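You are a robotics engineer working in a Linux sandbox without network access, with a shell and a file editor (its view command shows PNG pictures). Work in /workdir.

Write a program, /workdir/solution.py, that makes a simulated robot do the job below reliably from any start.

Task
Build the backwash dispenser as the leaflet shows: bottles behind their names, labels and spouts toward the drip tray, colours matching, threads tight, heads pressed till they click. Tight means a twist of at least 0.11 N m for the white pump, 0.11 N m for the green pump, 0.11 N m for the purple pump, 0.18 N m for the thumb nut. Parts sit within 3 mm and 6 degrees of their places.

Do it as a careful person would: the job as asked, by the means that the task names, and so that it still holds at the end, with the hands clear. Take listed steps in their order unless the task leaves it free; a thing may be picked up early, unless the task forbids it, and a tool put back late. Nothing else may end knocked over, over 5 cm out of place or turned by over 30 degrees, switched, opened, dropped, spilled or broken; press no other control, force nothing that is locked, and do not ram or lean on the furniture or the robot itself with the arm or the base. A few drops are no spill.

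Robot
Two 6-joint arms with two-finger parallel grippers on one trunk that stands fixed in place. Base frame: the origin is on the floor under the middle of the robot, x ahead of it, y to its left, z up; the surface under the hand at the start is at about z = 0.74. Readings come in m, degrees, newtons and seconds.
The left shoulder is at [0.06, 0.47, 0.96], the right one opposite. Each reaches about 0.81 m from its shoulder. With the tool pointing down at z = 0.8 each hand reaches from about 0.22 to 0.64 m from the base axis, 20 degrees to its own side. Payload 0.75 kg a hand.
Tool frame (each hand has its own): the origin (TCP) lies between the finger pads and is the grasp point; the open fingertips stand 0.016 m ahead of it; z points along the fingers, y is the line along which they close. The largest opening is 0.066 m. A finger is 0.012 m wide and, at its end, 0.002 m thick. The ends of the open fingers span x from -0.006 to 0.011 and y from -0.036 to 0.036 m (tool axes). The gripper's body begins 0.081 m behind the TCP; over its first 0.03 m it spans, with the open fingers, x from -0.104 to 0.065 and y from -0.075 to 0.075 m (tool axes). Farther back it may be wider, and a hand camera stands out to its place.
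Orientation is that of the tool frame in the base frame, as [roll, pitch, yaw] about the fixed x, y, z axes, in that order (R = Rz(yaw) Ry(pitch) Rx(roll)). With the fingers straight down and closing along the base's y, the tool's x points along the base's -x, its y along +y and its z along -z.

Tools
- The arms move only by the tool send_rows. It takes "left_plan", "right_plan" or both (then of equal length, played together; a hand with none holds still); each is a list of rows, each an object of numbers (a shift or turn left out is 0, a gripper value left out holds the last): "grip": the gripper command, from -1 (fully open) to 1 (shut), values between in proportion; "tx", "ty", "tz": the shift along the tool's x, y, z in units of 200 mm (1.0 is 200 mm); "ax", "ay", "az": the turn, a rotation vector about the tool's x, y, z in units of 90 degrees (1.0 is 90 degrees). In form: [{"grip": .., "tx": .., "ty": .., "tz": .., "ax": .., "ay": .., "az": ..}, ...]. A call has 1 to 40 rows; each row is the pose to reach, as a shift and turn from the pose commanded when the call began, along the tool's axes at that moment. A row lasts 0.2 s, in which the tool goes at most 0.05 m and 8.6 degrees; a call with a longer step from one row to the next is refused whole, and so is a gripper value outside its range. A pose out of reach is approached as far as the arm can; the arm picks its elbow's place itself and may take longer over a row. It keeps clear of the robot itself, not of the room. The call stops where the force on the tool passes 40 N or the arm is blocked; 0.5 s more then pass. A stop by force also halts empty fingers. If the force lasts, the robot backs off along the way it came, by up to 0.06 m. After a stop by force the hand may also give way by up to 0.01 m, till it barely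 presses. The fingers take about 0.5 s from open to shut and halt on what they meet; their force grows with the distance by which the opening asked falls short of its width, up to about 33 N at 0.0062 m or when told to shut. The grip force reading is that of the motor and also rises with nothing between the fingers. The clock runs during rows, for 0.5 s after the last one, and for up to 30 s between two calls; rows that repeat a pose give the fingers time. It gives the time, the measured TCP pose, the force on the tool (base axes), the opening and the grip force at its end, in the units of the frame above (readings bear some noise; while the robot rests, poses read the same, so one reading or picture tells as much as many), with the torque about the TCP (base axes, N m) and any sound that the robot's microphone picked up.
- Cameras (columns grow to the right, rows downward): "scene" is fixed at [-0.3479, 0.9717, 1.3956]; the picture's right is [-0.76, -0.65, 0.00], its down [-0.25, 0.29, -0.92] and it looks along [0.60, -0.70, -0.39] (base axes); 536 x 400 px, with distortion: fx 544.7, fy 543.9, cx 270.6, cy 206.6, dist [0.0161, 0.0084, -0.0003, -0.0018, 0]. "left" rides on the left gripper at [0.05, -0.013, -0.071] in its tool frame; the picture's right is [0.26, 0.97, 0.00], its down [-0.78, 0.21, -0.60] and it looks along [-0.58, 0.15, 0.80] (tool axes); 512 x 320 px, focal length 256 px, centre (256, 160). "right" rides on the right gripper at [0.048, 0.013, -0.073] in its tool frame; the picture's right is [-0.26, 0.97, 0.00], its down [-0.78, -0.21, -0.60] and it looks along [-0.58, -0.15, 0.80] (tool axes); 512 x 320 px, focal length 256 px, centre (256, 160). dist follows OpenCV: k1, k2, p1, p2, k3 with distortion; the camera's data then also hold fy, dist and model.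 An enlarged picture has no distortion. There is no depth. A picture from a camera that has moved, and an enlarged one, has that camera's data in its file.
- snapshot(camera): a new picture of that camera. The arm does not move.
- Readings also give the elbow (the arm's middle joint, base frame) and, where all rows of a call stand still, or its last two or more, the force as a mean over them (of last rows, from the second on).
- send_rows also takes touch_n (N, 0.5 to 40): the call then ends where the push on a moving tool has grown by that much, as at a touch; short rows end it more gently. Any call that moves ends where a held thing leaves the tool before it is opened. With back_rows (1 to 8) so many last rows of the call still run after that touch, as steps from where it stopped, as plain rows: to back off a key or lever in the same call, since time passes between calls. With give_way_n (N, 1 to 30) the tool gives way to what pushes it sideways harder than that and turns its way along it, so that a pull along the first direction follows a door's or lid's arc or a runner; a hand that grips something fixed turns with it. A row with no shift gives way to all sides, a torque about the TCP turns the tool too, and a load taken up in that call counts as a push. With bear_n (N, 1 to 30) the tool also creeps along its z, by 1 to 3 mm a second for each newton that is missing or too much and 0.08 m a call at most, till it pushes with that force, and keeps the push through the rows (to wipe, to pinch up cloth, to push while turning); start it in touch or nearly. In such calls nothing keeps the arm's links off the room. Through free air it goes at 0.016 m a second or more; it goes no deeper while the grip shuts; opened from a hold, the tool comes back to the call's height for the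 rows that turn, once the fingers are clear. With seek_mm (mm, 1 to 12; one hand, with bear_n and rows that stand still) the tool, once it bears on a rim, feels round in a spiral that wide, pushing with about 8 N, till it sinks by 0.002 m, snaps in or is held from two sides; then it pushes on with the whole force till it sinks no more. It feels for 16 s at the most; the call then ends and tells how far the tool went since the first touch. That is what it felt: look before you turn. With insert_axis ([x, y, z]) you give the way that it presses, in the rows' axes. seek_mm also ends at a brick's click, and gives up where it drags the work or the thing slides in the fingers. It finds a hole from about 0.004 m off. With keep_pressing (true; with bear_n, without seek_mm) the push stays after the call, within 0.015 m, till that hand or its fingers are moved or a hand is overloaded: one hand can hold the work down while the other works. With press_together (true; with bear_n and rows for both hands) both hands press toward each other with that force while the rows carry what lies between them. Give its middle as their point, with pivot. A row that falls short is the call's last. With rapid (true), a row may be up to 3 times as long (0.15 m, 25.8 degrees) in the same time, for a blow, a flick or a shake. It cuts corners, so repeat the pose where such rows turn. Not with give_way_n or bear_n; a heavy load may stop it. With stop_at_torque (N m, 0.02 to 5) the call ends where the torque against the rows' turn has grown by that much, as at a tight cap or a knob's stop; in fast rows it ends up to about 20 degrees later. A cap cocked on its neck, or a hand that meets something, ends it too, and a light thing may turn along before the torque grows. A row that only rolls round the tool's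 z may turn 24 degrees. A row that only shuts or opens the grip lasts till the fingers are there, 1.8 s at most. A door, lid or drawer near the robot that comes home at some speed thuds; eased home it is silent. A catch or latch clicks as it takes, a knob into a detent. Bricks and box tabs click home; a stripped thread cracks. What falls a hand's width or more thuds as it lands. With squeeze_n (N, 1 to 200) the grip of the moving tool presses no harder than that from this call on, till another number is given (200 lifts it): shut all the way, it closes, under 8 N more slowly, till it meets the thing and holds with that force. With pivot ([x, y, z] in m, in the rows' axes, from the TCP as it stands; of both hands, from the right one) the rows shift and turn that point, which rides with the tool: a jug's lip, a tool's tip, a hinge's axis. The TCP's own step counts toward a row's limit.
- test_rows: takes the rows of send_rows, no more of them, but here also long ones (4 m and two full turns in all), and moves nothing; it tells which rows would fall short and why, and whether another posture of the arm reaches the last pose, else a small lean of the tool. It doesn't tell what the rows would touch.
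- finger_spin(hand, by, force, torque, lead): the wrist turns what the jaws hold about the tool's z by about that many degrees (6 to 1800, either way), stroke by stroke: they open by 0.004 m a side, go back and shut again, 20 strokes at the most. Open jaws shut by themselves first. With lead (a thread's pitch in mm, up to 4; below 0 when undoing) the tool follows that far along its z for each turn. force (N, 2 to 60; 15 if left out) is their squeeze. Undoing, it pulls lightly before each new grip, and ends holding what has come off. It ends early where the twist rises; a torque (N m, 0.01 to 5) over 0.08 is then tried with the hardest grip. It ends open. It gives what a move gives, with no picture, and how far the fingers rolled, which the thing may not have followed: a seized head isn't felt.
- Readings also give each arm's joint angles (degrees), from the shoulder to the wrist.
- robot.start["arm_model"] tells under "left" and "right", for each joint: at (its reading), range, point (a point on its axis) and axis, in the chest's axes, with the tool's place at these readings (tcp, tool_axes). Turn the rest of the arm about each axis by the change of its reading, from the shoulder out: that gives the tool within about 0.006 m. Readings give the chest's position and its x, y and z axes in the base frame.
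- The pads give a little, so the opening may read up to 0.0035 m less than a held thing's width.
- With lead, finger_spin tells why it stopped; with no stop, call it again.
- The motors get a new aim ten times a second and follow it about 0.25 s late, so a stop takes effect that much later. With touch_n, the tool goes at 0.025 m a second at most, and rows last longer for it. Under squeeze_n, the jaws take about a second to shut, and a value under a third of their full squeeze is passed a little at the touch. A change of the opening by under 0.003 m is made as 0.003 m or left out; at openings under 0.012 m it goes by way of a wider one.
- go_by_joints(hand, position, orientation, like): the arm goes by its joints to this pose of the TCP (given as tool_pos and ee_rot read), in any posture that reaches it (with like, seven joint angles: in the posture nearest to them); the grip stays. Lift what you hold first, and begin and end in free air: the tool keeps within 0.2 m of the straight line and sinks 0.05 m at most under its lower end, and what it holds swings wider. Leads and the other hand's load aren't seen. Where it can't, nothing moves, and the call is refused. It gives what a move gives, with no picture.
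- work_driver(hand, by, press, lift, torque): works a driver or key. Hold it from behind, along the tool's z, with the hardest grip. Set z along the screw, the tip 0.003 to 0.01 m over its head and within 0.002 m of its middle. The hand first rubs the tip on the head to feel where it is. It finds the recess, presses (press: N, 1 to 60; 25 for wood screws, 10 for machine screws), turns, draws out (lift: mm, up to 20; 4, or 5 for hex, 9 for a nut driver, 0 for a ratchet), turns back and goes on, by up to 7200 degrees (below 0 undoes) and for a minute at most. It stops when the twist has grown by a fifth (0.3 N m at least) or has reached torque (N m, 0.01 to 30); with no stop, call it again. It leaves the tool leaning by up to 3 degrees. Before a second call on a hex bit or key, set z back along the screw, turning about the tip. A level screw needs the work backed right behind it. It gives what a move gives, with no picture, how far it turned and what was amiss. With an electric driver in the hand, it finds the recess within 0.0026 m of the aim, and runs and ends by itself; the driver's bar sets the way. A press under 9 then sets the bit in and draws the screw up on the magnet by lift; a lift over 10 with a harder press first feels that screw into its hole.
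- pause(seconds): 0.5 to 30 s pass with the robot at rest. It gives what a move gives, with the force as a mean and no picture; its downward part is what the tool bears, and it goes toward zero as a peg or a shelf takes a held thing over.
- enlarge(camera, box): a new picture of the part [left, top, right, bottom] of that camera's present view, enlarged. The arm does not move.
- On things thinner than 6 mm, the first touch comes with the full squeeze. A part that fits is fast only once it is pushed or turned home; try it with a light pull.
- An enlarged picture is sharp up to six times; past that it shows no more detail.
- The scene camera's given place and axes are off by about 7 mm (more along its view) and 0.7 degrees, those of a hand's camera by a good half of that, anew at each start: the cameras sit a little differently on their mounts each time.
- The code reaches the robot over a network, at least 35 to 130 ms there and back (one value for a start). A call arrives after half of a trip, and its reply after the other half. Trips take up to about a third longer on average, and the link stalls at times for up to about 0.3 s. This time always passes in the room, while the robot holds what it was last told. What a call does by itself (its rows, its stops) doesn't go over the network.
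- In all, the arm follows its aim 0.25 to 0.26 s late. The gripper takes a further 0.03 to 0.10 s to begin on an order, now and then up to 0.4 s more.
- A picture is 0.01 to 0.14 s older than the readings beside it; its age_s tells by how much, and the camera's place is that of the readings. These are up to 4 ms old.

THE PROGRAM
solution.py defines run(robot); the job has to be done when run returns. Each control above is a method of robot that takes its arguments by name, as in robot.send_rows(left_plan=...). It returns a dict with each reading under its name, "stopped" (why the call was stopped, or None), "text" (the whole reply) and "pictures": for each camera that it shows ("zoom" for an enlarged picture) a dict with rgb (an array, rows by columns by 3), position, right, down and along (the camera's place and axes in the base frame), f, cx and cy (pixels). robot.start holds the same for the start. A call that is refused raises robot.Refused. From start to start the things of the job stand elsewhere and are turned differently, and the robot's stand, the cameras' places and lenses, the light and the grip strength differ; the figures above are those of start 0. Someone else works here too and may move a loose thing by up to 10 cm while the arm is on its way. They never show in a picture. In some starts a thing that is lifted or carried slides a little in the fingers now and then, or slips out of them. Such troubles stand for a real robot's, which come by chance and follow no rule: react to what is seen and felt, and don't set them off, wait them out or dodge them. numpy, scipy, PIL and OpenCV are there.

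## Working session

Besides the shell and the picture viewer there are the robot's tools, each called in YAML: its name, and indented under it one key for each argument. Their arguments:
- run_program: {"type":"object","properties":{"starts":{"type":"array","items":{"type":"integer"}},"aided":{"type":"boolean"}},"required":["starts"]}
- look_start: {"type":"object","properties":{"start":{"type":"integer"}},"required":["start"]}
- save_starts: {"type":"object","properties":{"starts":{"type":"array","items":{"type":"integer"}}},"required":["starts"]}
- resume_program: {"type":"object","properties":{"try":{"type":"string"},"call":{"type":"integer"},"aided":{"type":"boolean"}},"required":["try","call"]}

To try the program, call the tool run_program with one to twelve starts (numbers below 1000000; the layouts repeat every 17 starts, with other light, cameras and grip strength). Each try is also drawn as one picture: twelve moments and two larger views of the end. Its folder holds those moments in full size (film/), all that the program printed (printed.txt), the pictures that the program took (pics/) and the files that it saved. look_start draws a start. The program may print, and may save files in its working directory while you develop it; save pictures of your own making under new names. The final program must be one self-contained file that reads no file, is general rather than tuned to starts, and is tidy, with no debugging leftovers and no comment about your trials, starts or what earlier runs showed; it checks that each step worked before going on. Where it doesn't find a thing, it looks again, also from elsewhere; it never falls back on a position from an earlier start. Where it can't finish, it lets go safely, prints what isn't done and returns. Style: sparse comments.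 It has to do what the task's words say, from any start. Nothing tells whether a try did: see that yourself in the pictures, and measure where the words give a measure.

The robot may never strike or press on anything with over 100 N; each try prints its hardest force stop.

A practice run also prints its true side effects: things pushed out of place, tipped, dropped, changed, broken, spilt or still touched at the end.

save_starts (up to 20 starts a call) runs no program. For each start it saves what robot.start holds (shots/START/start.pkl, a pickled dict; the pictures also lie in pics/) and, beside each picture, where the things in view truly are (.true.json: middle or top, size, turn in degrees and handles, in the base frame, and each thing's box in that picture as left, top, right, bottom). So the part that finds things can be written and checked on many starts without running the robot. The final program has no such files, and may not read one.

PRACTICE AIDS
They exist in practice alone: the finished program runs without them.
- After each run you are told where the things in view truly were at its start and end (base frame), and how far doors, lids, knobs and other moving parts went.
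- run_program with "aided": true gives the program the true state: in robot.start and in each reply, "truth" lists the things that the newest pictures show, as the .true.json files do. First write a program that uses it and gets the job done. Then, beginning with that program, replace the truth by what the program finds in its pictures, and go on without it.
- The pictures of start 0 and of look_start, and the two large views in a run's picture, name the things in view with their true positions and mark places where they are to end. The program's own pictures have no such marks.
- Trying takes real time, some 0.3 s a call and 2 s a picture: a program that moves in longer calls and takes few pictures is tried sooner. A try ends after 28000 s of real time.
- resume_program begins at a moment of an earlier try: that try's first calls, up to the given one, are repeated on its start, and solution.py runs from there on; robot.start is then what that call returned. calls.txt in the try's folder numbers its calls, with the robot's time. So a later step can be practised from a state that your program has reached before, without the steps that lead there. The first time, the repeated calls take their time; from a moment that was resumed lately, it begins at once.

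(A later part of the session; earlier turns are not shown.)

```bash
cd /workdir && cat src/f_plan.py src/g_world.py
```

```text
# ---------------------------------------------------------------- planning

PAD = 3.5       # mm from the TCP to the middle of the pads, along the tool's x
LET_GO = 9      # mm by which the fingers open to let go
TRUNK = 0.178, 0.95     # x and z of the robot's own crossbeam
MAKESHIFT = 2   # the cost of a grasp that only serves to fetch a pump


def pinch(point, R, depth):
    return shift(*np.array(point) * MM) @ R @ shift(-PAD * MM, 0, -depth * MM)


@functools.lru_cache
def grasps(kind):
    """Hand poses in the part's frame, the widths held, the openings to come with, and the costs."""
    out = []

    def around(z, width, depth, most, cost=0, spare=18):
        for azimuth, tilt in itertools.product(range(0, 360, 10), np.arange(-most, most + 1, 7.5)):
            out.append((pinch((0, 0, z), pointing(azimuth, tilt), depth), width, width + spare, cost))

    def across(z, width, depth, places, skews=(0,), cost=0):
        for y, azimuth, tilt, skew in itertools.product(both(places), (90, -90), range(-55, 56, 5), both(skews)):
            out.append((pinch((0, y, z), turn(EY, skew) @ pointing(azimuth, tilt), depth), width, width + 16,
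                        (y / 45) ** 2 + (skew / 7) ** 2 + cost))

    def endwise(y, z, width, depth, cost):
        for place, azimuth, tilt in itertools.product(pm(y), (0, 180), range(-50, 51, 5)):
            out.append((pinch((0, place, z), pointing(azimuth, tilt), depth), width, width + 16, cost))

    def both(values):
        return sorted({*values, *np.negative(values)})

    if kind == 'pump':
        around(11, 33.4, 8, 142.5, spare=14)
        for z, width in ((-13, 15), (-50, 5.4), (-70, 5.4), (-88, 5.4)):
            around(z, width, 12, 142.5, MAKESHIFT + abs(z) / 40, spare=14)
        for azimuth, side in itertools.product(range(0, 360, 5), (90, -90)):
            out.append((pinch((0, 0, 9.7), pointing(azimuth, 90, side), 24.5), 19.4, 32, MAKESHIFT))
    elif kind == 'holder':
        for y, z, side, tilt, roll in itertools.product(pm(90.6), (40, 50, 60), pm(1), range(40, 81, 5), (0, 180)):
            out.append((pinch((-12 * side, y, z), pointing(0, tilt * side, roll), 5), 7.4, 26, 0))
    elif kind == 'tray':
        across(13, 46, 10, (0, 25, 50, 75))
        across(16, 46, 11, (0, 25), cost=1.5)
        endwise(103.7, 12, 2.5, 11, 4)
    elif kind == 'grid':
        across(23, 14, 8, (35,))
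        endwise(35, 23, 24, 8, 1.5)
    elif kind == 'bar':
        across(4, 42, 6, (0, 35, 52), (0, 5, 10))
        across(5.8, 42, 13, (0, 35, 52), cost=1)
    elif kind == 'bottle':
        around(112, 24.6, 4, 75)
    elif kind == 'nut':
        around(12, 27, 9, 60)
        around(9, 27, 11, 150, 6)
    else:
        around(13, 25.6, 8, 60)
        around(6, 21.8, 11, 150, 6)
    return [np.array(column) for column in zip(*out)]


def tilt_of(T):
    return np.arccos(np.clip(T[..., 2, 2], -1, 1)) / DEG


class Space:
    """The things that a hand has to keep clear of."""

    def __init__(self, bodies, bounds, floor=TABLE):
        self.X = np.vstack([apply(b.T, b.shape.points) for b in bodies]).astype(np.float32)
        self.X = self.X[self.X[:, 2] > TABLE + 3 * MM]
        self.bounds, self.floor, self.known = bounds, floor, {}

    def room(self, shape, T, far=0.03):
        """The shape's distance from things and walls, and its height over the table, in mm."""
        C = apply(T, shape.corners)
        lo, hi = C.min(0), C.max(0)
        X = self.X[self.X[:, 2] > lo[2] - far]
        X = (X[((X > lo - far) & (X < hi + far)).all(1)] - T[:3, 3]) @ T[:3, :3]
        X = X[((X > shape.lo - far) & (X < shape.hi + far)).all(1)]
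        walls = lo[1] - self.bounds[0], self.bounds[1] - hi[1], max(lo[::2] - TRUNK)
        d = min(shape.distance(X).min() if len(X) else far, far, *walls)
        return d / MM, (lo[2] - self.floor) / MM

    def hand_room(self, arm, T, gap):
        key = (arm.side, gap, (T[:3] * 2000).round().astype(int).tobytes())
            things, table = self.room(hand_shape(gap, arm.side), T)
            self.known[key] = min(things, table + 3)

    def way_out(self, arm, T, gap, length=0.055):
        """The cost of the best straight way between T and free air, and its far end."""
        best = np.inf, None
        here = self.hand_room(arm, T, gap)
        for up in (0.0, 1.0, 5.0) if here > 1 else ():
            way = [shift(*unit(up * EZ - T[:3, 2]) * length * s) @ T for s in (0.15, 0.35, 0.65, 1)]
            cost = strain(arm.joints(way)).max() / 2 + 0.02 * up
            if cost < best[0]:
                room = min(here, *[self.hand_room(arm, W, gap) - 1.5 * i for i, W in enumerate(way)])
                cost += (max(8 - room, 0) / 3.5) ** 2 + max(3.5 - room, 0) ** 2 if room > 1 else np.inf
                if cost < best[0]:
                    best = cost, way[-1]
                if room >= min(here, 8):
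                    break
        return best

    def travel_room(self, arm, q, gap):
        T = arm.pose(q)
        room = np.array(self.room(hand_shape(gap, arm.side), T))
        return np.minimum(room, self.room(arm.held.shape, T @ arm.load)) if arm.held else room

    def ways(self, arm, goal):
        """Ever more roundabout ways to the goal."""
        def raised(q, height):
            T = arm.pose(q)
            inward = unit((arm.shoulder - T[:3, 3]) * (1, 1, 0))
            Q = arm.joints([shift(*height * EZ + back * inward) @ T for back in (0, 0.03, 0.06, 0.1, 0.15)])
            cost = strain(Q) + 0.3 * np.arange(5) + np.abs(Q - q).max(1) / 60
            return Q[cost.argmin()] if cost.min() < np.inf else q - (0, 110 * height, 0, 0, 0, 0)
        yield [goal]
        heights = np.array([arm.pose(q)[2, 3] for q in (arm.q, goal)])
        for height in (0.04, 0.08, 0.13, 0.2):
            yield [raised((arm.q + goal) / 2, height), goal]
            a, b = map(raised, (arm.q, goal), heights.max() + height - 0.04 - heights)
            yield [a, b, goal]
            yield [a, raised((a + b) / 2, 0.06), b, goal]
        chance = np.random.default_rng(0)
        for _ in range(200):
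            a, b = [raised(q, chance.uniform(0.02, 0.2)) + chance.normal(0, 3, 6) for q in (arm.q, goal)]
            middle = (a + b) / 2 + chance.normal(0, (10, 15, 15, 30, 25, 30))
            if strain(np.array([a, middle, b])).max() < np.inf:
                yield [a, middle, b, goal]

    def steadied(self, arm, way, slack):
        """The way, changed so that what the hand holds goes straight and tilts by at most some degrees."""
        middle, out = apply(arm.load, arm.held.shape.middle), [arm.q]
        for a, b in zip([arm.q] + way, way):
            A, B = apply(arm.pose(a), middle), apply(arm.pose(b), middle)
            for s in np.linspace(0, 1, 4 + int(np.abs(b - a).max() / 25))[1:]:
                T = arm.pose(a + (b - a) * s)
                up = (T @ arm.load)[:3, 2]
                T = turn(unit(np.cross(up, EZ)), max(angle(up, EZ) - slack, 0)) @ T
                out.append(arm.joints(shift(*A + s * (B - A) - apply(T, middle)) @ T))
        Q = np.array(out[1:-1])
        sound = Q[:, 1].max() < 69 and Q[:, 2].min() > 28 and Q[:, 4].min() > 8 and np.abs(Q).max() < 175
        return out[1:-1] + way[-1:] if sound and np.abs(np.diff(out, axis=0)).max() < 70 else None

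    def route(self, arm, goal, gap, edge):
        """Joint postures that lead to the goal through free air; loads go low, level and well in from the bench's edge."""
        poses = arm.pose(arm.q), arm.pose(goal)
        ends = [(T[:3, 3], self.travel_room(arm, q, gap) - 2) for T, q in zip(poses, (arm.q, goal))]

        def inland(T):
            return edge(apply(T @ arm.load, arm.held.shape.middle)) if arm.held else 1

        def clear(a, b, wanted, margin):
            n = int(np.abs((b - a) / (1.5, 1.5, 2, 4, 4, 6)).max()) + 1
            for s in sorted(range(1, n + 1), key=lambda i: -(i & -i)):
                q = a + (b - a) * s / n
                T = arm.pose(q)
                need = np.min([room + norm(T[:3, 3] - p) / 0.125 * wanted for p, room in ends], axis=0)
                if inland(T) < margin or (self.travel_room(arm, q, gap) < np.minimum(need, wanted)).any():
                    return False
            return True
        slacks, margin = [180], min(0.13, *map(inland, poses)) - 0.02
        if arm.held and max(tilt_of(T @ arm.load) for T in poses) < 25:
            slacks = [10, 30] + [180] * (arm.held.kind != 'bottle')
        for wanted, margin in ((25, margin), (8, margin), (8, -1)):
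            for plain in self.ways(arm, goal):
                ways = [self.steadied(arm, plain, slack) for slack in slacks] if arm.held else []
                for way in filter(None, ways + [plain] * (180 in slacks)):
                    if all(clear(a, b, wanted, margin) for a, b in zip([arm.q] + way, way)):
                        return way
        raise Trouble(f'the {arm.name} arm finds no free way')


class Move:
    def __init__(self, cost, arm, grasp, width, gap, goal):
        self.cost, self.arm, self.grasp, self.width, self.gap, self.goal = cost, arm, grasp, width, gap, goal
        self.then = None


@functools.lru_cache
def usable_grasps(kind):
    def clear(G, width, gap, _):
        X = apply(inv(G), SHAPES[kind].points)
        return (hand_shape(int(gap), 1).distance(X).min() > 0.8 * MM
                and finger_shape(round(width + 4)).distance(X).min() > 0.5 * MM)
    ok = np.array([clear(*grasp) for grasp in zip(*grasps(kind))])
    return [column[ok] for column in grasps(kind)]


class Planner:
    """Chooses arms and grasps that take a part to one of its goal poses, by way of the table if need be."""

    def __init__(self, arms, part, space):
        self.arms, self.part, self.space = arms, part, space
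        self.G, self.width, self.gap, self.cost = usable_grasps(part.kind)
        for arm in arms:
            if arm.held is part:
                self.arms, self.G = [arm], inv(arm.load)[None]
                self.width, self.gap, self.cost = np.array([[arm.width], [arm.width + LET_GO], [0]])

    def reach(self, arm, poses, rise):
        """Cost of each grasp at each pose, and up to some height over it, for the arm alone."""
        if len(poses) > 40:
            return np.vstack([self.reach(arm, poses[i:i + 40], rise) for i in range(0, len(poses), 40)])
        H = np.array(poses)[:, None] @ self.G
        lean = 180 - tilt_of(H)
        cost = (lean / 50) ** 2 + (H[..., 2, 1] / 0.35) ** 2
        corners = np.array([(-97, 0, -84), (67, 0, -79), (0, 77, -73), (0, -77, -73)]) * MM
        ok = (lean < 95) & (np.abs(H[..., 2, 1]) < 0.65) & ((H[..., 2, :3] @ corners.T).min(-1) + H[..., 2, 3] > TABLE)
        ok &= H[..., 2, 3] + 0.0156 * H[..., 2, 2] - np.abs(H[..., 2, 1]) * self.gap * MM / 2 > TABLE
        if self.part.kind == 'pump' and tilt_of(poses[0]) < 30:
            ok &= (self.cost < MAKESHIFT) & (lean > 25)
        Q = arm.joints([shift(z=s * rise) @ H[ok] for s in (0, 0.5, 1)])
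        cost[~ok] = np.inf
        cost[ok] += strain(Q).max(0) + np.where(np.ptp(Q, axis=0).max(1) < 70, 0, np.inf)
        return cost

    def crowding(self, arm, pose, i, leaving=False):
        return self.space.way_out(arm, pose @ self.G[i], int(self.width[i] + LET_GO if leaving else self.gap[i]))[0]

    def table(self, starts, goals, rise):
        """Lower bounds on the cost, by arm, start, goal and grasp."""
        return np.array([self.reach(arm, starts, 0.04)[:, None] + self.reach(arm, goals, rise) + self.cost
                         for arm in self.arms])

    def easiest(self, poses, rise=0.04, extra=0.0):
        """The least cost of having the hand on the part in one of these poses, and the hand's body there."""
        bound = np.array([self.reach(arm, poses, rise) for arm in self.arms]) + self.cost + np.reshape(extra, (-1, 1))
        best = np.inf, None
        for k in np.argsort(bound, axis=None)[:1500]:
            a, g, i = np.unravel_index(k, bound.shape)
            if bound[a, g, i] >= best[0] - 0.2:
                break
            hand = Node(poses[g] @ self.G[i], None, hand_shape(int(self.gap[i]), self.arms[a].side))
            best = min(best, (bound[a, g, i] + self.crowding(self.arms[a], poses[g], i), hand), key=lambda b: b[0])
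        return best

    def direct(self, start, goals, rise, limit=np.inf, extra=0.0):
        bound = self.table([start], goals, rise)[:, 0] + np.reshape(extra, (-1, 1))
        best = None
        for k in np.argsort(bound, axis=None)[:3000]:
            a, g, i = np.unravel_index(k, bound.shape)
            cost = bound[a, g, i]
            if cost >= limit:
                break
            cost += self.crowding(self.arms[a], start, i)
            if cost < limit:
                cost += self.crowding(self.arms[a], goals[g], i, True)
            if cost < limit:
                best, limit = Move(cost, self.arms[a], self.G[i], self.width[i], int(self.gap[i]), goals[g]), cost - 0.2
        return best

    def along(self, way):
        """A grasp that serves all along a way."""
        best = None
        for arm in self.arms:
            bound = self.reach(arm, way, 0).max(0)
            bound[np.abs(np.diff(arm.joints(np.array(way)[:, None] @ self.G), axis=0)).max((0, 2)) > 60] = np.inf
            for i in np.argsort(bound):
                if bound[i] >= (best.cost if best else np.inf):
                    break
                cost = bound[i] + max(self.crowding(arm, T, i) for T in way)
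                if cost < (best.cost if best else np.inf):
                    best = Move(cost, arm, self.G[i], self.width[i], int(self.gap[i]), way[-1])
        return best

    def relay(self, start, stops, extra, goals, rise, limit=np.inf):
        """The first of two moves, to the best of the stops on the table."""
        drops = [shift(z=5 * MM * (self.part.kind == 'bar')) @ T for T in stops]
        at_stop = [np.array([self.reach(arm, poses, 0.04) for arm in self.arms]) for poses in (drops, stops)]
        ends = [np.array([self.reach(arm, poses, height).min(0) + self.cost for arm in self.arms])
                for poses, height in (([start], 0.04), (goals, rise))]
        for (a, arm), i in itertools.product(enumerate(self.arms), range(len(self.G))):
            if ends[0][a, i] < np.inf:
                ends[0][a, i] += self.crowding(arm, start, i)
        first, second = [(at + end[:, None]).min((0, 2)) for at, end in zip(at_stop, ends)]
        bound, best = first + second + extra, None
        for tried, k in enumerate(np.argsort(bound)[:150]):
            if bound[k] >= limit or (best and tried > 25):
                break
            there = self.direct(start, [drops[k]], 0.04, limit - extra[k] - second[k])
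            on = there and self.direct(stops[k], goals, rise, limit - extra[k] - there.cost)
            if on:
                best, best.then, best.goal = there, on, stops[k]
                best.cost += on.cost + extra[k]
                limit = best.cost - 0.2
        return best


# ---------------------------------------------------------------- getting about and getting one's bearings

SIGHT_LINES = np.array([pointing(azimuth, slant, roll) for slant in (0, 15, 30, 45, 60)
                        for azimuth in range(0, 360, 30 if slant else 360) for roll in range(0, 360, 30)])
ERROR_MODES = np.c_[np.diag([0.3, 0.35, 0.35, 0.5, 0.5, 0.5, 0.5, 0.7, 0.3]), [-1.0, 0, 0, 2.8, 0, 0, 0, 0, 0],
                    [0, 0.85, -1.3, 0, 1.7, 0, 0, 0, 0], [0, 0, 0, 0, 0, 2.4, 0, 0, 0]]


def whitener(cov):
    return np.linalg.inv(np.linalg.cholesky(cov))


class Bearings:
    """Knows where the hands truly are and moves them through free air."""

    def __init__(self, robot):
        self.link = Link(robot)
        self.arms = self.link.arms
        self.stand = Part('stand', shift(0.55, 0, TABLE))
        self.leaflet = Part('leaflet', shift(0.63, 0, TABLE))
        self.leaflet.attach(self.stand)
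        self.things, self.sightings = [self.stand, self.leaflet], []
        self.bench, self.floor, self.bounds = self.stand.T, TABLE + 0.13, (-0.55, 0.7)
        self.parked, self.chance, self.leaflet_seen = [], np.random.default_rng(0), 10

    def other(self, arm):
        return self.arms[arm is self.arms[0]]

    def inland(self, X):
        """How far points are from the bench's edges."""
        x, y, _ = np.moveaxis(apply(inv(self.bench), X), -1, 0)
        return np.min([x + 0.27, 0.36 - x, 0.63 - abs(y)], axis=0)

    def bodies(self, *without):
        return [b for b in self.things if b not in without] + [b for arm in self.arms for b in (arm.fingers, arm.body)]

    def space(self, *without, arm=None):
        bodies = [b for b in self.things if b not in without and not (arm and b is arm.held)]
        return Space(bodies + ([self.other(arm).body, self.other(arm).fingers] if arm else []), self.bounds, self.floor)

    def go(self, arm, q, speed=1.0):
        other = self.other(arm)
        if other not in self.parked:
            self.travel(other, self.parking(other))
        self.parked = [other]
        self.travel(arm, q, speed)

    def parking(self, arm):
        return arm.ik(shift(0.3, 0.39 * arm.side, 1.12) @ pointing(-18 * arm.side, 10))

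    def travel(self, arm, q, speed=1.0):
        if q is None:
            raise Trouble(f'the {arm} arm finds no place to look from')
        if arm.astray or arm.flipped:
            arm.reset(self.parking(arm) if arm.flipped else arm.q)
        arm.trust_joints()
        stopped = arm.follow(self.space(arm=arm).route(arm, q, round(float(arm.gap)), self.inland), speed)
        if stopped:
            raise Trouble(f'the {arm} arm was stopped on its way: {stopped}')

    def vantage(self, arm, X, weights, targets, distances, others, near=0.33, wish=None):
        """The share of the weighted points that the arm's camera can see at best, and the posture for it."""
        eye = arm.camera.rel[:3, 3]
        sight = shift(*eye) @ align(EZ, (0.004, 0, 0.016) - eye)
        H = np.vstack([shift(*t) @ SIGHT_LINES @ shift(z=-d) @ inv(sight) for t in targets for d in distances])
        Q = arm.joints(H)
        keep = (strain(Q) < 4) & (H[:, 2, 3] > self.floor + 0.04)
        H, Q = H[keep], Q[keep]
        C = H @ arm.camera.rel
        c = (X - C[:, None, :3, 3]) @ C[:, :3, :3]
        gain = arm.sees(c) * np.minimum(near / norm(c), 1) ** 2 * weights
        gain *= np.exp(-0.05 * strain(Q) - np.abs(Q - arm.q).max(1) / 1500)[:, None]
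        if wish:
            gain *= wish(Q, C)[:, None]
        best, space, bound = (0, None), self.space(arm=arm), gain.sum(1)
        for k in np.argsort(-bound)[:400]:
            if bound[k] <= 1.03 * best[0]:
                break
            if space.travel_room(arm, Q[k], WIDEST).min() > 20:
                best = max(best, (gain[k] @ ~hidden(C[k, :3, 3], X, others), Q[k]), key=lambda b: b[0])
        return best

    def fit_camera(self, arm):
        """Finds how the camera sits on the hand, from the fingers' outlines."""
        given, pairs = {arm.camera: arm.camera.rel}, []
        for gap in (14, 40, WIDEST):
            arm.grip(gap)
            pairs.append((arm.picture(), Node(np.eye(4), arm.hand, finger_shape(round(float(arm.gap), 1)))))
        wide, fingers = pairs[-1]
        T = search(wide, fingers, [arm.hand.T @ shift(z=z * MM) for z in range(-9, 10, 3)], 14, on_table=False)[0][1]
        arm.camera.rel = inv(T) @ arm.camera.T
        for reach in (8, 5, 3):
            fit = Fit([], [], {arm.camera: spread(3.5, 0.3)}, (), reach, given, pairs)
        arm.map_view(wide)
        return np.mean([fit.score(body) for _, body in pairs])

    def sight_stand(self, arm, wide, reach):
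        probe, best = Node(self.stand.T, None, self.stand.shape), (0, None)
        steps = np.arange(-reach, reach + 1, 60) * MM
        poses = [self.stand.T @ flat(x, y, 0, yaw) for x in steps for y in steps for yaw in range(-20, 21, 4)]
        for _, probe.rel in search(wide, probe, poses, 60, [arm.fingers], 7):
            for span in (18, 10, 5):
                fit = Fit([wide], [probe], {probe: spread(20, 5)}, [arm.fingers], span)
            best = max(best, (fit.score(probe), probe.T), key=lambda b: b[0])
            if best[0] > 0.82:
                break
        if best[0] < 0.68:
            return False
        probe.T = best[1]
        pics = [wide] + arm.enlarge(wide, apply(probe.T, probe.shape.corners))
        fit = Fit(pics, [probe], {arm.hand: spread(20, 5)}, [arm.fingers], 2.5)
        self.sightings.append((arm, arm.q, inv(probe.T) @ arm.hand.T, whitener(fit.cov(arm.hand) + spread(1, 0.2))))
        around = apply(probe.T, [(x, y, 0) for x in np.arange(-0.2, 0.1, 0.03) for y in np.arange(-0.3, 0.3, 0.03)])
        arm.casts += wide.at(wide.hues[..., :2], around[wide.shows(around, [probe, arm.fingers])]).tolist()
        self.solve_joints()
        return True

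    def sight_leaflet(self, arm, wide):
        probe, others = Node(np.eye(4), None, self.leaflet.shape), [arm.fingers, self.stand]
        poses = [self.stand.T @ flat(x, y, 0, yaw) for x in (0.12, 0.18, 0.24) for y in np.arange(-0.18, 0.19, 0.06)
                 for yaw in range(-12, 13, 6)]
        for _, probe.T in search(wide, probe, poses, 35, others, 6, 2):
            for span in (16, 8, 4):
                fit = Fit([wide], [probe], {probe: spread((20, 20, 2), (0.3, 0.3, 3))}, others, span)
            seen = fit.seen.get(probe, 0) * fit.score(probe) ** 6
            if seen > self.leaflet_seen and fit.cov(probe)[1, 1] < (4 * MM) ** 2:
                self.leaflet_seen, self.leaflet.T = seen, probe.T

    def solve_joints(self):
        """Fits the stand's place and both arms' joint errors to the sightings of the stand."""
        prior = whitener(ERROR_MODES @ ERROR_MODES.T)

        def residuals(x):
            S, errors = flat(*x[:2] * MM, TABLE, x[2]), dict(zip(self.arms, x[3:].reshape(2, -1)))
            return np.concatenate([prior @ e for e in errors.values()] + [
                W @ twist(inv(S @ H) @ arm.fk(q + arm.offsets(q, errors[arm]))) for arm, q, H, W in self.sightings])
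        x = np.r_[self.stand.p[:2] / MM, yaw_of(self.stand.T), self.arms[0].errors, self.arms[1].errors]
        x = least_squares(residuals, x, loss='soft_l1', f_scale=2.5, ftol=1e-4).x
        misfit = norm(residuals(x)[18:].reshape(-1, 6))
        if len(misfit) > 3 and misfit.max() > 8:
            del self.sightings[misfit.argmax()]
            return self.solve_joints()
        self.stand.T = flat(*x[:2] * MM, TABLE, x[2])
        for arm, errors in zip(self.arms, x[3:].reshape(2, -1)):
            arm.errors = errors
            arm.trust_joints()

    def calibrate(self):
        X = self.stand.shape.edges[::25, :3]
        for arm in self.arms:
            been, camera = [], 0

            def novelty(Q, C):
                apart = np.min([norm((Q - q) * (2, 2, 1, 1, 1, 1)) for q in been] + [np.full(len(Q), 150)], axis=0)
                return (apart + 30) * (C[:, 2, 3] > TABLE + 0.26) * (1 if self.sightings else C[:, 2, 3] - TABLE)
            while sum(s[0] is arm for s in self.sightings) < 5:
                if len(been) == 12:
                    raise Trouble(f'the {arm} camera does not find the stand')
                distances = (0.3, 0.36) if self.sightings else (0.4,)
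                been.append(self.vantage(arm, apply(self.stand.T, X), 1, [self.stand.p], distances, (), 0.4, novelty)[1])
                if camera < 0.6:
                    self.go(arm, self.parking(arm) + (0, 5 * len(been), -5 * len(been), 0, 0, 0))
                    arm.reset(arm.q)
                    camera = self.fit_camera(arm)
                self.go(arm, been[-1])
                wide = arm.picture()
                if self.sight_stand(arm, wide, 30 if self.sightings else 120) and self.leaflet_seen < 50:
                    self.sight_leaflet(arm, wide)
        self.leaflet.attach(None)
```

```bash
cd /workdir && cat src/i_hands.py src/j_clear.py
```

```text
# ---------------------------------------------------------------- picking up and putting down

IN_GRIP = spread((2.5, 0.7, 2.5), (2, 5, 2))


def merit(score, fit, part, start):
    """Ranks fits by the edges that they explain, less a little for moving the part."""
    moved = norm(apply(part.T, part.shape.corners) - apply(start, part.shape.corners)).max()
    return (score - 0.5 - 0.3 * np.sqrt(moved)) * np.sqrt(fit.seen.get(part, 0))


class Handling(World):
    def track(self, arm, part, reach):
        """Measures a part that lies close before the hand."""
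        wide, others, home, hand, found = arm.picture(), self.bodies(part), part.T, arm.hand.rel, []
        for part.T in [home] + [T for _, T in search(wide, part, [home], reach, others, 1.2, 3)]:
            for span in (4, 2):
                fit = Fit([wide], [part], {part: looseness(part), arm.hand: spread((1, 1, 2), 0.25)}, others, span,
                          {arm.hand: hand})
            X = apply(part.T, part.shape.spots)
            score = fit.score(part) - np.mean((wide.at(wide.tints, X) == BARE) & wide.shows(X, others))
            found.append((merit(score, fit, part, home), score, part.T, arm.hand.rel))
            arm.hand.rel = hand
        _, score, *best = max(found, key=lambda f: f[0])
        self.note = score, fit.seen.get(part, 0), twist(inv(home) @ best[0]), twist(inv(hand) @ best[1])
        part.T, arm.hand.rel = best if score > 0.55 else (home, hand)
        arm.trust_sight()
        return score > 0.55

    def way_out(self, arm, part, T, gap):
        end = self.space(part).way_out(arm, T, gap)[1]
        return 0.05 * unit(EZ - T[:3, 2]) if end is None else end[:3, 3] - T[:3, 3]

    def take(self, part, move):
        """Closes the hand on the part; tells whether the part was there."""
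        arm = move.arm
        back = self.way_out(arm, part, part.T @ move.grasp, move.gap)
        self.go(arm, arm.joints(shift(*back) @ part.T @ move.grasp))
        if not self.track(arm, part, 12):
            return False
        arm.slide(shift(*0.45 * back) @ part.T @ move.grasp, gap=move.gap, rest=1)
        if self.track(arm, part, 4):
            arm.slide(part.T @ move.grasp, 0.15)
            arm.settle(part.T @ move.grasp, margins(1.5, 2), tries=3)
            arm.grip(0)
            if abs(arm.gap + 1 - move.width) < 3.5:
                self.hold(arm, part)
                return True
            arm.grip(move.gap)
        arm.slide(shift(*back) @ part.T @ move.grasp)
        arm.grip(WIDEST)
        return False

    def hold(self, arm, part):
        arm.pinch.rel = shift(PAD * MM, 0, 8 * MM)
        part.attach(arm.pinch)
        arm.held, arm.origin, arm.width = part, None if part.fallen else part.T, arm.gap

    def lift(self, arm, height):
        """Raises the part; a bottle that lay on its side swings down in the fingers meanwhile."""
        for step in 5 * [0.026] if arm.held.kind == 'bottle' and tilt_of(arm.held.T) > 45 else [height]:
            arm.slide(shift(z=step) @ arm.hand.T, 0.2)
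            self.measure(arm)

    def best_fit(self, pics, part, node, cov, poses):
        """Fits the part, by moving the node, from where it is and from other poses; keeps the best and gives its score."""
        home, start, others, found = node.rel, part.T, self.bodies(part), []
        carrier = inv(start) @ node.T
        for T in [start] + poses:
            node.T = T @ carrier
            fit = Fit(pics, [part], {node: cov}, others, 3)
            found.append((merit(fit.score(part), fit, part, start), fit.score(part), node.rel))
        _, score, best = max(found, key=lambda f: f[0])
        self.note = fit.seen.get(part, 0), twist(inv(home) @ best), np.sqrt(np.diag(fit.cov(node)))
        node.rel = best if score > 0.55 else home
        return score

    def measure(self, arm, pics=None):
        """Finds how the part sits in the fingers, in which it may slide and pivot."""
        pics, part, P = pics or [arm.picture()], arm.held, arm.pinch.T
        poses = [P @ turn(EY, a) @ part.rel for a in 6 * np.sinh(np.arange(-13, 14) / 5)]
        shifts = np.array([x * P[:3, 0] + z * P[:3, 2] for x in range(-8, 9) for z in range(-8, 9)]) * 1.5 * MM
        return self.best_fit(pics, part, arm.pinch, IN_GRIP, sweep(pics, part, poses, shifts, self.bodies(part)))

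    def carrying(self, arm, T):
        """The hand's pose that has its part at T."""
        return T @ inv(arm.held.T) @ arm.hand.T

    def release(self, arm, onto=None):
        part, arm.held = arm.held, None
        part.attach(onto)
        arm.grip(arm.width + 1 + LET_GO, rows=2)
        return part

    def withdraw(self, arm, part):
        arm.slide(shift(*self.way_out(arm, part, arm.hand.T, int(arm.gap))) @ arm.hand.T, 0.3)
        arm.grip(WIDEST)

    def put_down(self, arm, goal):
        self.go(arm, arm.joints(self.carrying(arm, shift(z=0.045) @ goal)), 0.7)
        self.measure(arm)
        H = self.carrying(arm, goal)
        H[2, 3] += max(TABLE - apply(H, arm.fingers.shape.corners)[:, 2].min(), 0)
        arm.slide(shift(z=8 * MM) @ H)
        arm.slide(shift(z=-4 * MM) @ H, 0.08, free=False)
        part = self.release(arm)
        part.T, part.fallen = shift(z=goal[2, 3] - part.p[2]) @ part.T, part.kind != 'pump' and tilt_of(goal) > 45
        if tilt_of(goal) < 45:
            part.T = flat(*part.p, yaw_of(part.T))
        self.withdraw(arm, part)

    def haul(self, arm, target, via=()):
        """Slides what the hand grips along the table, leading the arm by as much as it lags."""
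        lead = np.zeros(2)
        for _ in range(5):
            stopped, via = arm.slide(shift(*lead) @ target, 0.12, via, free=False), ()
            short = (target[:3, 3] - arm.hand.p)[:2]
            if stopped or norm(short) < 4 * MM:
                break
            lead = np.clip(lead + 0.9 * short, -0.04, 0.04)
        arm.relax()

    def assembly(self):
        return [b for b in self.things if self.stand in b.chain()]

    def find_hand(self, arm, loose=(), reach=5):
        """Fits the hand, and the loose nodes, to what its own camera shows of the dispenser."""
        wide, free = arm.picture(), {arm.hand: spread(3, 0.3), **dict(loose)}
        priors = {node: node.rel for node in free}
        for span in (reach, 2.5):
            fit = Fit([wide], self.assembly(), free, self.bodies(), span, priors)
        self.note = twist(inv(priors[arm.hand]) @ arm.hand.rel)
        arm.trust_sight()
        return fit

    def reach_for(self, arm, part, H, gap):
        """Brings the empty hand to a part of the dispenser."""
        back = self.way_out(arm, part, H, gap)
        self.go(arm, arm.joints(shift(*back) @ H))
        self.find_hand(arm, reach=9)
        arm.slide(shift(*0.45 * back) @ H, gap=gap, rest=1)
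        self.find_hand(arm)
        arm.slide(H, 0.15)

    def find_stand(self, arm):
        """Fits the hand to the dispenser from afar; where the joints disagree by much, the stand has moved."""
        wide, hand, best = arm.picture(), arm.hand.rel, (0, arm.hand.rel)
        for reach, turns in ((5, 0), (12, 1), (30, 4), (110, 12)):
            poses = [self.stand.T @ turn(EZ, 2 * k) for k in range(-turns, turns + 1)]
            for _, T in search(wide, self.stand, poses, reach, self.bodies(self.stand), 2 + reach / 40, 1 + (reach > 5)):
                arm.hand.rel = self.stand.T @ inv(T) @ hand
                for span in (6, 3):
                    fit = Fit([wide], self.assembly(), {arm.hand: spread(4, 0.6)}, self.bodies(), span)
                best = max(best, (fit.score(self.stand), arm.hand.rel), key=lambda b: b[0])
                arm.hand.rel = hand
            if best[0] > 0.75:
                break
        moved = hand @ inv(best[1]) @ self.stand.T
        self.note = best[0], twist(inv(self.stand.T) @ moved)
        if best[0] < 0.6:
            return False
        arm.hand.rel = best[1]
        ends = np.array([(0, y * MM, 0) for y in pm(POST)])
        if norm((apply(moved, ends) - apply(self.stand.T, ends))[:, :2]).max() > 6 * MM:
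            self.stand.T = flat(*moved[:2, 3], TABLE, yaw_of(moved))
            arm.hand.rel = self.stand.T @ inv(moved) @ hand
        arm.trust_sight()
        return True

    def watch(self, arm, X):
        """Brings the other arm's camera to where it shows the points X and the stand."""
        other, middle, been = self.other(arm), X.mean(0), [self.other(arm).camera.p]
        S = apply(self.stand.T @ shift(z=2 * MM), self.stand.shape.edges[::40, :3])
        weights = np.r_[np.full(len(X), 1 / len(X)), np.full(len(S), 0.7 / len(S))]

        def aside(Q, C):
            d = C[:, :3, 3] - middle
            new = np.all([norm(C[:, :3, 3] - p) > 0.08 for p in been], axis=0)
            return new * (d[:, 1] * other.side > 0.1) * np.clip(1.6 - unit(d)[:, 2], 0, 1)
        self.parked = []
        for _ in range(3):
            self.travel(other, self.vantage(other, np.r_[X, S], weights, [middle, (middle + self.stand.p) / 2],
                                            (0.3, 0.36, 0.45), self.things + [arm.fingers, arm.body], 0.33, aside)[1])
            if self.find_stand(other):
                return
            been.append(other.camera.p)
        raise Trouble('the stand is not where it was')

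    def sight(self, arm, part, seat):
        """Fits both hands, a part and what it is to sit on to both cameras' pictures."""
        other, fixed = self.other(arm), [b for b in self.assembly() if b is not part]
        X = np.r_[apply(part.T, part.shape.corners), apply(seat.T, part.shape.corners * (1.3, 1.1, 0.1))]
        wide = other.picture()
        pics = [arm.picture(), wide] + other.enlarge(wide, X, 5)
        free = {arm.hand: spread(2, 0.3), other.hand: spread(1.5, 0.3)}
        if seat.parent is not self.stand:
            free[seat.parent] = spread((0.5, 0.5, 0.05), 0.02)
        priors = {node: node.rel for node in free}
        Fit(pics, fixed, free, self.bodies(), 6)
        if arm.held:
            free[arm.pinch] = IN_GRIP
            self.measure(arm, pics)
        else:
            free[part] = spread(2, (2, 2, 0.01 if part.kind in ROUND else 2))
            shifts = np.array(list(itertools.product(range(-4, 5), range(-6, 7), range(-4, 5)))) * 1.5 * MM
            poses = sweep(pics, part, [part.T, seat.T], shifts, self.bodies(part))
            self.best_fit(pics, part, part, free[part], [seat.T] + poses)
        fit = Fit(pics, fixed + [part], free, self.bodies(), 2, priors)
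        for each in self.arms:
            each.trust_sight()
        return fit.score(part)


# ---------------------------------------------------------------- fetching parts

SLOT = dict(white=PITCH, green=0, purple=-PITCH)
RISE = dict(tray=0.035, grid=0.04, bottle=0.06, bar=0.045, nut=0.04, pump=0.125, head=0.035)
COLLAR_Z, HEAD_Z = 122.2, 29.0


def swerve(start, goals):
    """A cost for turning a part more than it has to be."""
    turns = np.array([norm(rvec(inv(start) @ T)) for T in goals])
    return (turns - turns.min()) / 2.5


def footprint(body, T):
    """The room that a body takes up as it is lifted."""
    return [Node(shift(z=z * MM) @ T, None, body.shape) for z in range(6, 45, 6)]


def rides(part, holder):
    """Whether the part's bulk rests on the holder's foot."""
    x, y, z = apply(inv(holder.T) @ part.T, 10 * MM * EZ) / MM
    return part.kind in SMALL and abs(x) < 39 and abs(y) < 99 and z > (21 if part.kind == 'pump' else 16)


class Fetching(Handling):
    def __init__(self, robot):
        super().__init__(robot)
        self.holder_trail = []

    def place(self, part):
        """Where the part belongs."""
        y = SLOT.get(part.colour, 0)
        if part.kind == 'nut':
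            y = POST if part is self.all('nut')[0] else -POST
        x, z = dict(tray=(TRAY_X, PLATE), grid=(TRAY_X, PLATE + 4), bottle=(ROW, PLATE), bar=(ROW, BAR_Z),
                    nut=(ROW, BAR_Z + 8), pump=(ROW, COLLAR_Z), head=(ROW, COLLAR_Z + HEAD_Z))[part.kind]
        return self.stand.T @ shift(x * MM, y * MM, z * MM)

    def goals(self, part):
        step = dict(bottle=360, head=360, nut=10, pump=10).get(part.kind, 180)
        return [self.place(part) @ turn(EZ, yaw) for yaw in range(0, 360, step)]

    def loose(self):
        return [part for part in self.parts if part in self.things and not part.parent]

    def stops(self, part, avoid, sideways=False):
        """Free places on the table for the part, and what speaks against each."""
        space, lyings = Space([b for b in self.things if b is not part] + list(avoid), self.bounds), [np.eye(4)]
        if sideways or part.kind == 'pump':
            axis, tilt = part.T[:3, 2], 86 if part.kind == 'pump' else 102
            lyings = [align(axis, apply(turn(EZ, way) @ turn(EY, tilt), EZ)) @ frame(part.T) @ shift(z=-10 * MM)
                      for way in ([heading(axis)] if abs(axis[2]) < 0.7 else range(0, 360, 45))]
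        poses, costs = [], []
        for x, y in itertools.product(np.arange(-0.22, 0, 0.035), np.sinh(np.arange(-7, 8) * 0.25) * 0.16):
            for yaw in range(0, 360, 30):
                T = self.bench @ flat(x, y, 0, yaw) @ grounded(part.shape, lyings[self.chance.integers(len(lyings))])
                C = apply(T, part.shape.corners)
                base = C[part.shape.corners[:, 2] >= 0]
                if self.inland(base).min() > 0.015 and C[:, 0].min() > 0.21:
                    room = space.room(part.shape, T, 0.05)[0]
                    if room > 12:
                        poses.append(T)
                        costs.append(((50 - room) / 30) ** 2 + max(0.09 - self.inland(base).min(), 0) / 0.04)
        if not poses:
            raise Trouble(f'there is no room to put the {part} down')
        return poses, np.array(costs)

    def plan(self, part, avoid=None):
        """The next move for a part; with bodies to avoid, it is one to a place on the table."""
        planner, goals, rise = Planner(self.arms, part, self.space(part)), self.goals(part), RISE[part.kind]
        toppled = part.kind != 'pump' and tilt_of(part.T) > 25
        move = planner.direct(part.T, goals, rise, extra=swerve(part.T, goals)) if avoid is None and not toppled else None
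        if not move or move.cost > 5:
            stops, costs = self.stops(part, avoid or ())
            limit = move.cost - 2.5 if move else np.inf
            move = planner.relay(part.T, stops, costs + swerve(part.T, stops), goals, rise, limit) or move
            if toppled and not move and part.kind in SMALL:
                move = planner.relay(part.T, *self.stops(part, avoid or (), True), stops[::5], 0.04)
        return move

    def access(self, part, without=(), extra=()):
        bodies = [b for b in self.things if b is not part and b not in without] + list(extra)
        return Planner(self.arms, part, Space(bodies, self.bounds)).easiest([part.T])

    def in_the_way(self, part, spare):
        """The loose things that keep the hand from the part, and the room that it needs."""
        near = [b for b in self.loose() if b not in (part, spare) and norm(b.middle - part.middle) < 0.28]
        above = [b for b in near if b.kind == 'pump' and part.kind != 'holder'
                 and max(overlap(b, f) for f in footprint(part, part.T)) > 0]
        least, hand = self.access(part, near)
        if not hand:
            raise Trouble(f'the {part} is out of reach')
        if self.access(part, above)[0] < least + 4:
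            near = above
        for b in sorted(near, key=lambda b: -b.shape.radius):
            if b not in above and self.access(part, [c for c in near if c is not b])[0] < least + 4 + 2 * (b.kind == 'holder'):
                near = [c for c in near if c is not b]
        hand = self.access(part, near)[1]
        return near, [Node(shift(z=-z) @ hand.T, None, hand.shape) for z in (0, 0.02)]

    def uncover(self, part, avoid=(), depth=0, spare=None):
        blockers, room = self.in_the_way(part, spare) if depth < 3 else ([], [])
        for b in sorted(blockers, key=lambda b: b.kind == 'holder'):
            if b.kind == 'holder':
                self.shift_holder(b, part, [*avoid, *room], depth)
            else:
                self.set_aside(b, [*avoid, *room], depth + 1)

    def holder_moves(self, holder, part):
        """What the holder can sweep, sliding along its length or swinging by one end, and the things in the way."""
        slides = [[shift(y=side * d) for d in np.arange(0.02, 0.3, 0.02)] for side in pm(1)]
        swings = [[about(y * EY, turn(EZ, side * a)) for a in range(10, 91, 10)] for side in pm(1) for y in pm(0.04)]
        others = [b for b in self.things if b not in (holder, part) and not rides(b, holder)]
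        for way, pushes in zip(slides + swings, [False] * 2 + [not rides(part, holder)] * 4):
            swept = []
            for T in way:
                swept = swept + [Node(holder.T @ T, None, holder.shape)]
                hit = [b for b in others if max(overlap(b, s) for s in swept) > -8]
                if (any(b.kind not in SMALL or b.parent for b in hit) or self.inland(swept[-1].p) < 0.065
                        or pushes and overlap(part, swept[-1]) > max(overlap(part, holder), -3) + 1):
                    break
                yield swept, hit

    def shift_holder(self, holder, part, avoid, depth):
        """Moves the holder till the part can be reached."""
        planner, best, home = Planner(self.arms, holder, self.space(*self.loose())), (np.inf,), part.T
        riders = [b for b in self.loose() if rides(b, holder)]
        for swept, hit in list(self.holder_moves(holder, part)):
            motion = swept[-1].T @ inv(holder.T)
            part.T = motion @ home if part in riders else home
            cost = self.access(part, self.loose(), swept[-2:])[0] + 1.5 * len(hit) + 0.1 * len(swept)
            part.T = home
            if cost < best[0]:
                move = planner.along([holder.T] + [s.T for s in swept])
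                cost += 0.3 * (move.cost if move else 12 + planner.easiest([swept[-1].T], 0)[0])
            best = min(best, (cost, swept, hit, motion), key=lambda b: b[0])
        if best[0] == np.inf:
            raise Trouble(f'the holder cannot be got away from the {part}')
        _, swept, hit, motion = best
        for b in hit:
            if self.access(b, [c for c in self.loose() if c is not holder])[0] < 20:
                self.set_aside(b, [*avoid, *swept], depth + 1)
        self.uncover(holder, [*avoid, *swept], depth + 1, part)
        touched = [b for b in self.loose() if b is not holder and max(overlap(b, s) for s in swept) > -10]
        self.holder_trail.append(holder.T)
        self.rough.update(touched)
        self.drag(holder, swept[-1].T)
        for b in riders:
            b.T = motion @ b.T
        for b in touched:
            self.inspect(b)

    def drag(self, holder, goal):
        for _ in range(5):
            goal = min((goal, goal @ turn(EZ, 180)), key=lambda T: abs(yaw_of(inv(T) @ holder.T)))
            planner = Planner(self.arms, holder, self.space(holder))
            moves = [(planner.along([between(holder.T, goal, share * k / 6) for k in range(7)]), share)
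                     for share in (1, 0.75, 0.5, 0.3)]
            move = min(moves, key=lambda m: m[0].cost - 25 * m[1] if m[0] else np.inf)[0]
            if not move:
                break
            if self.take(holder, move):
                *via, target = [self.carrying(move.arm, between(holder.T, move.goal, k / 6)) for k in range(1, 7)]
                self.haul(move.arm, target, via)
                self.withdraw(move.arm, self.release(move.arm))
                holder.T = flat(*holder.p[:2], TABLE, yaw_of(holder.T))
            self.inspect(holder)
            if norm(holder.p - goal[:3, 3]) < 0.022 and abs(wrap(yaw_of(inv(goal) @ holder.T), 180)) < 8:
                return
        raise Trouble('the holder does not go where it should')

    def fetch(self, part, avoid=None, depth=0):
        """Lifts the part for its next move, which it returns."""
        for _ in range(5):
            self.regain()
            if part in self.rough or part.fallen:
                self.inspect(part)
            if part.kind == 'bottle' and tilt_of(part.T) < 25 and not self.seek_label(part):
                part.T, part.faces, avoid = part.T @ turn(EZ, 90 * min(part.faces)), {0, 1, 2, 3}, avoid or ()
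            self.uncover(part, avoid or (), depth)
            move = self.plan(part, avoid)
            if move and self.take(part, move):
                self.lift(move.arm, max(self.depth_in_seat(part), 0.05))
                return move
            self.rough.add(part)
        raise Trouble(f'the {part} cannot be picked up')

    def depth_in_seat(self, part):
        """How far the part has to rise to be clear of its seat."""
        d = part.p - self.place(part)[:3, 3]
        return max(RISE[part.kind] - d[2], 0) if norm(d[:2]) < 0.03 else 0

    def lay_down(self, arm, goal, avoid=()):
        """Puts the held part down at the goal, or elsewhere if the way it is held does not suit that."""
        planner = Planner(self.arms, arm.held, self.space(arm.held))
        if goal is None or planner.easiest([goal])[0] > 25:
            stops, costs = self.stops(arm.held, avoid)
            hand = planner.easiest(stops, extra=costs)[1]
            goal = hand.T @ arm.load if hand else goal
        if goal is None:
            raise Trouble(f'the {arm.held} cannot be put down')
        self.put_down(arm, goal)

    def set_aside(self, part, avoid, depth=0):
        move = self.fetch(part, avoid, depth)
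        self.lay_down(move.arm, move.goal, avoid)

    def bring(self, part):
        """Gets the part into the hand that is to fit it."""
        for _ in range(6):
            move = self.fetch(part)
            if not move.then:
                return move
            self.lay_down(move.arm, move.goal)
        raise Trouble(f'no grasp takes the {part} to its place')
```

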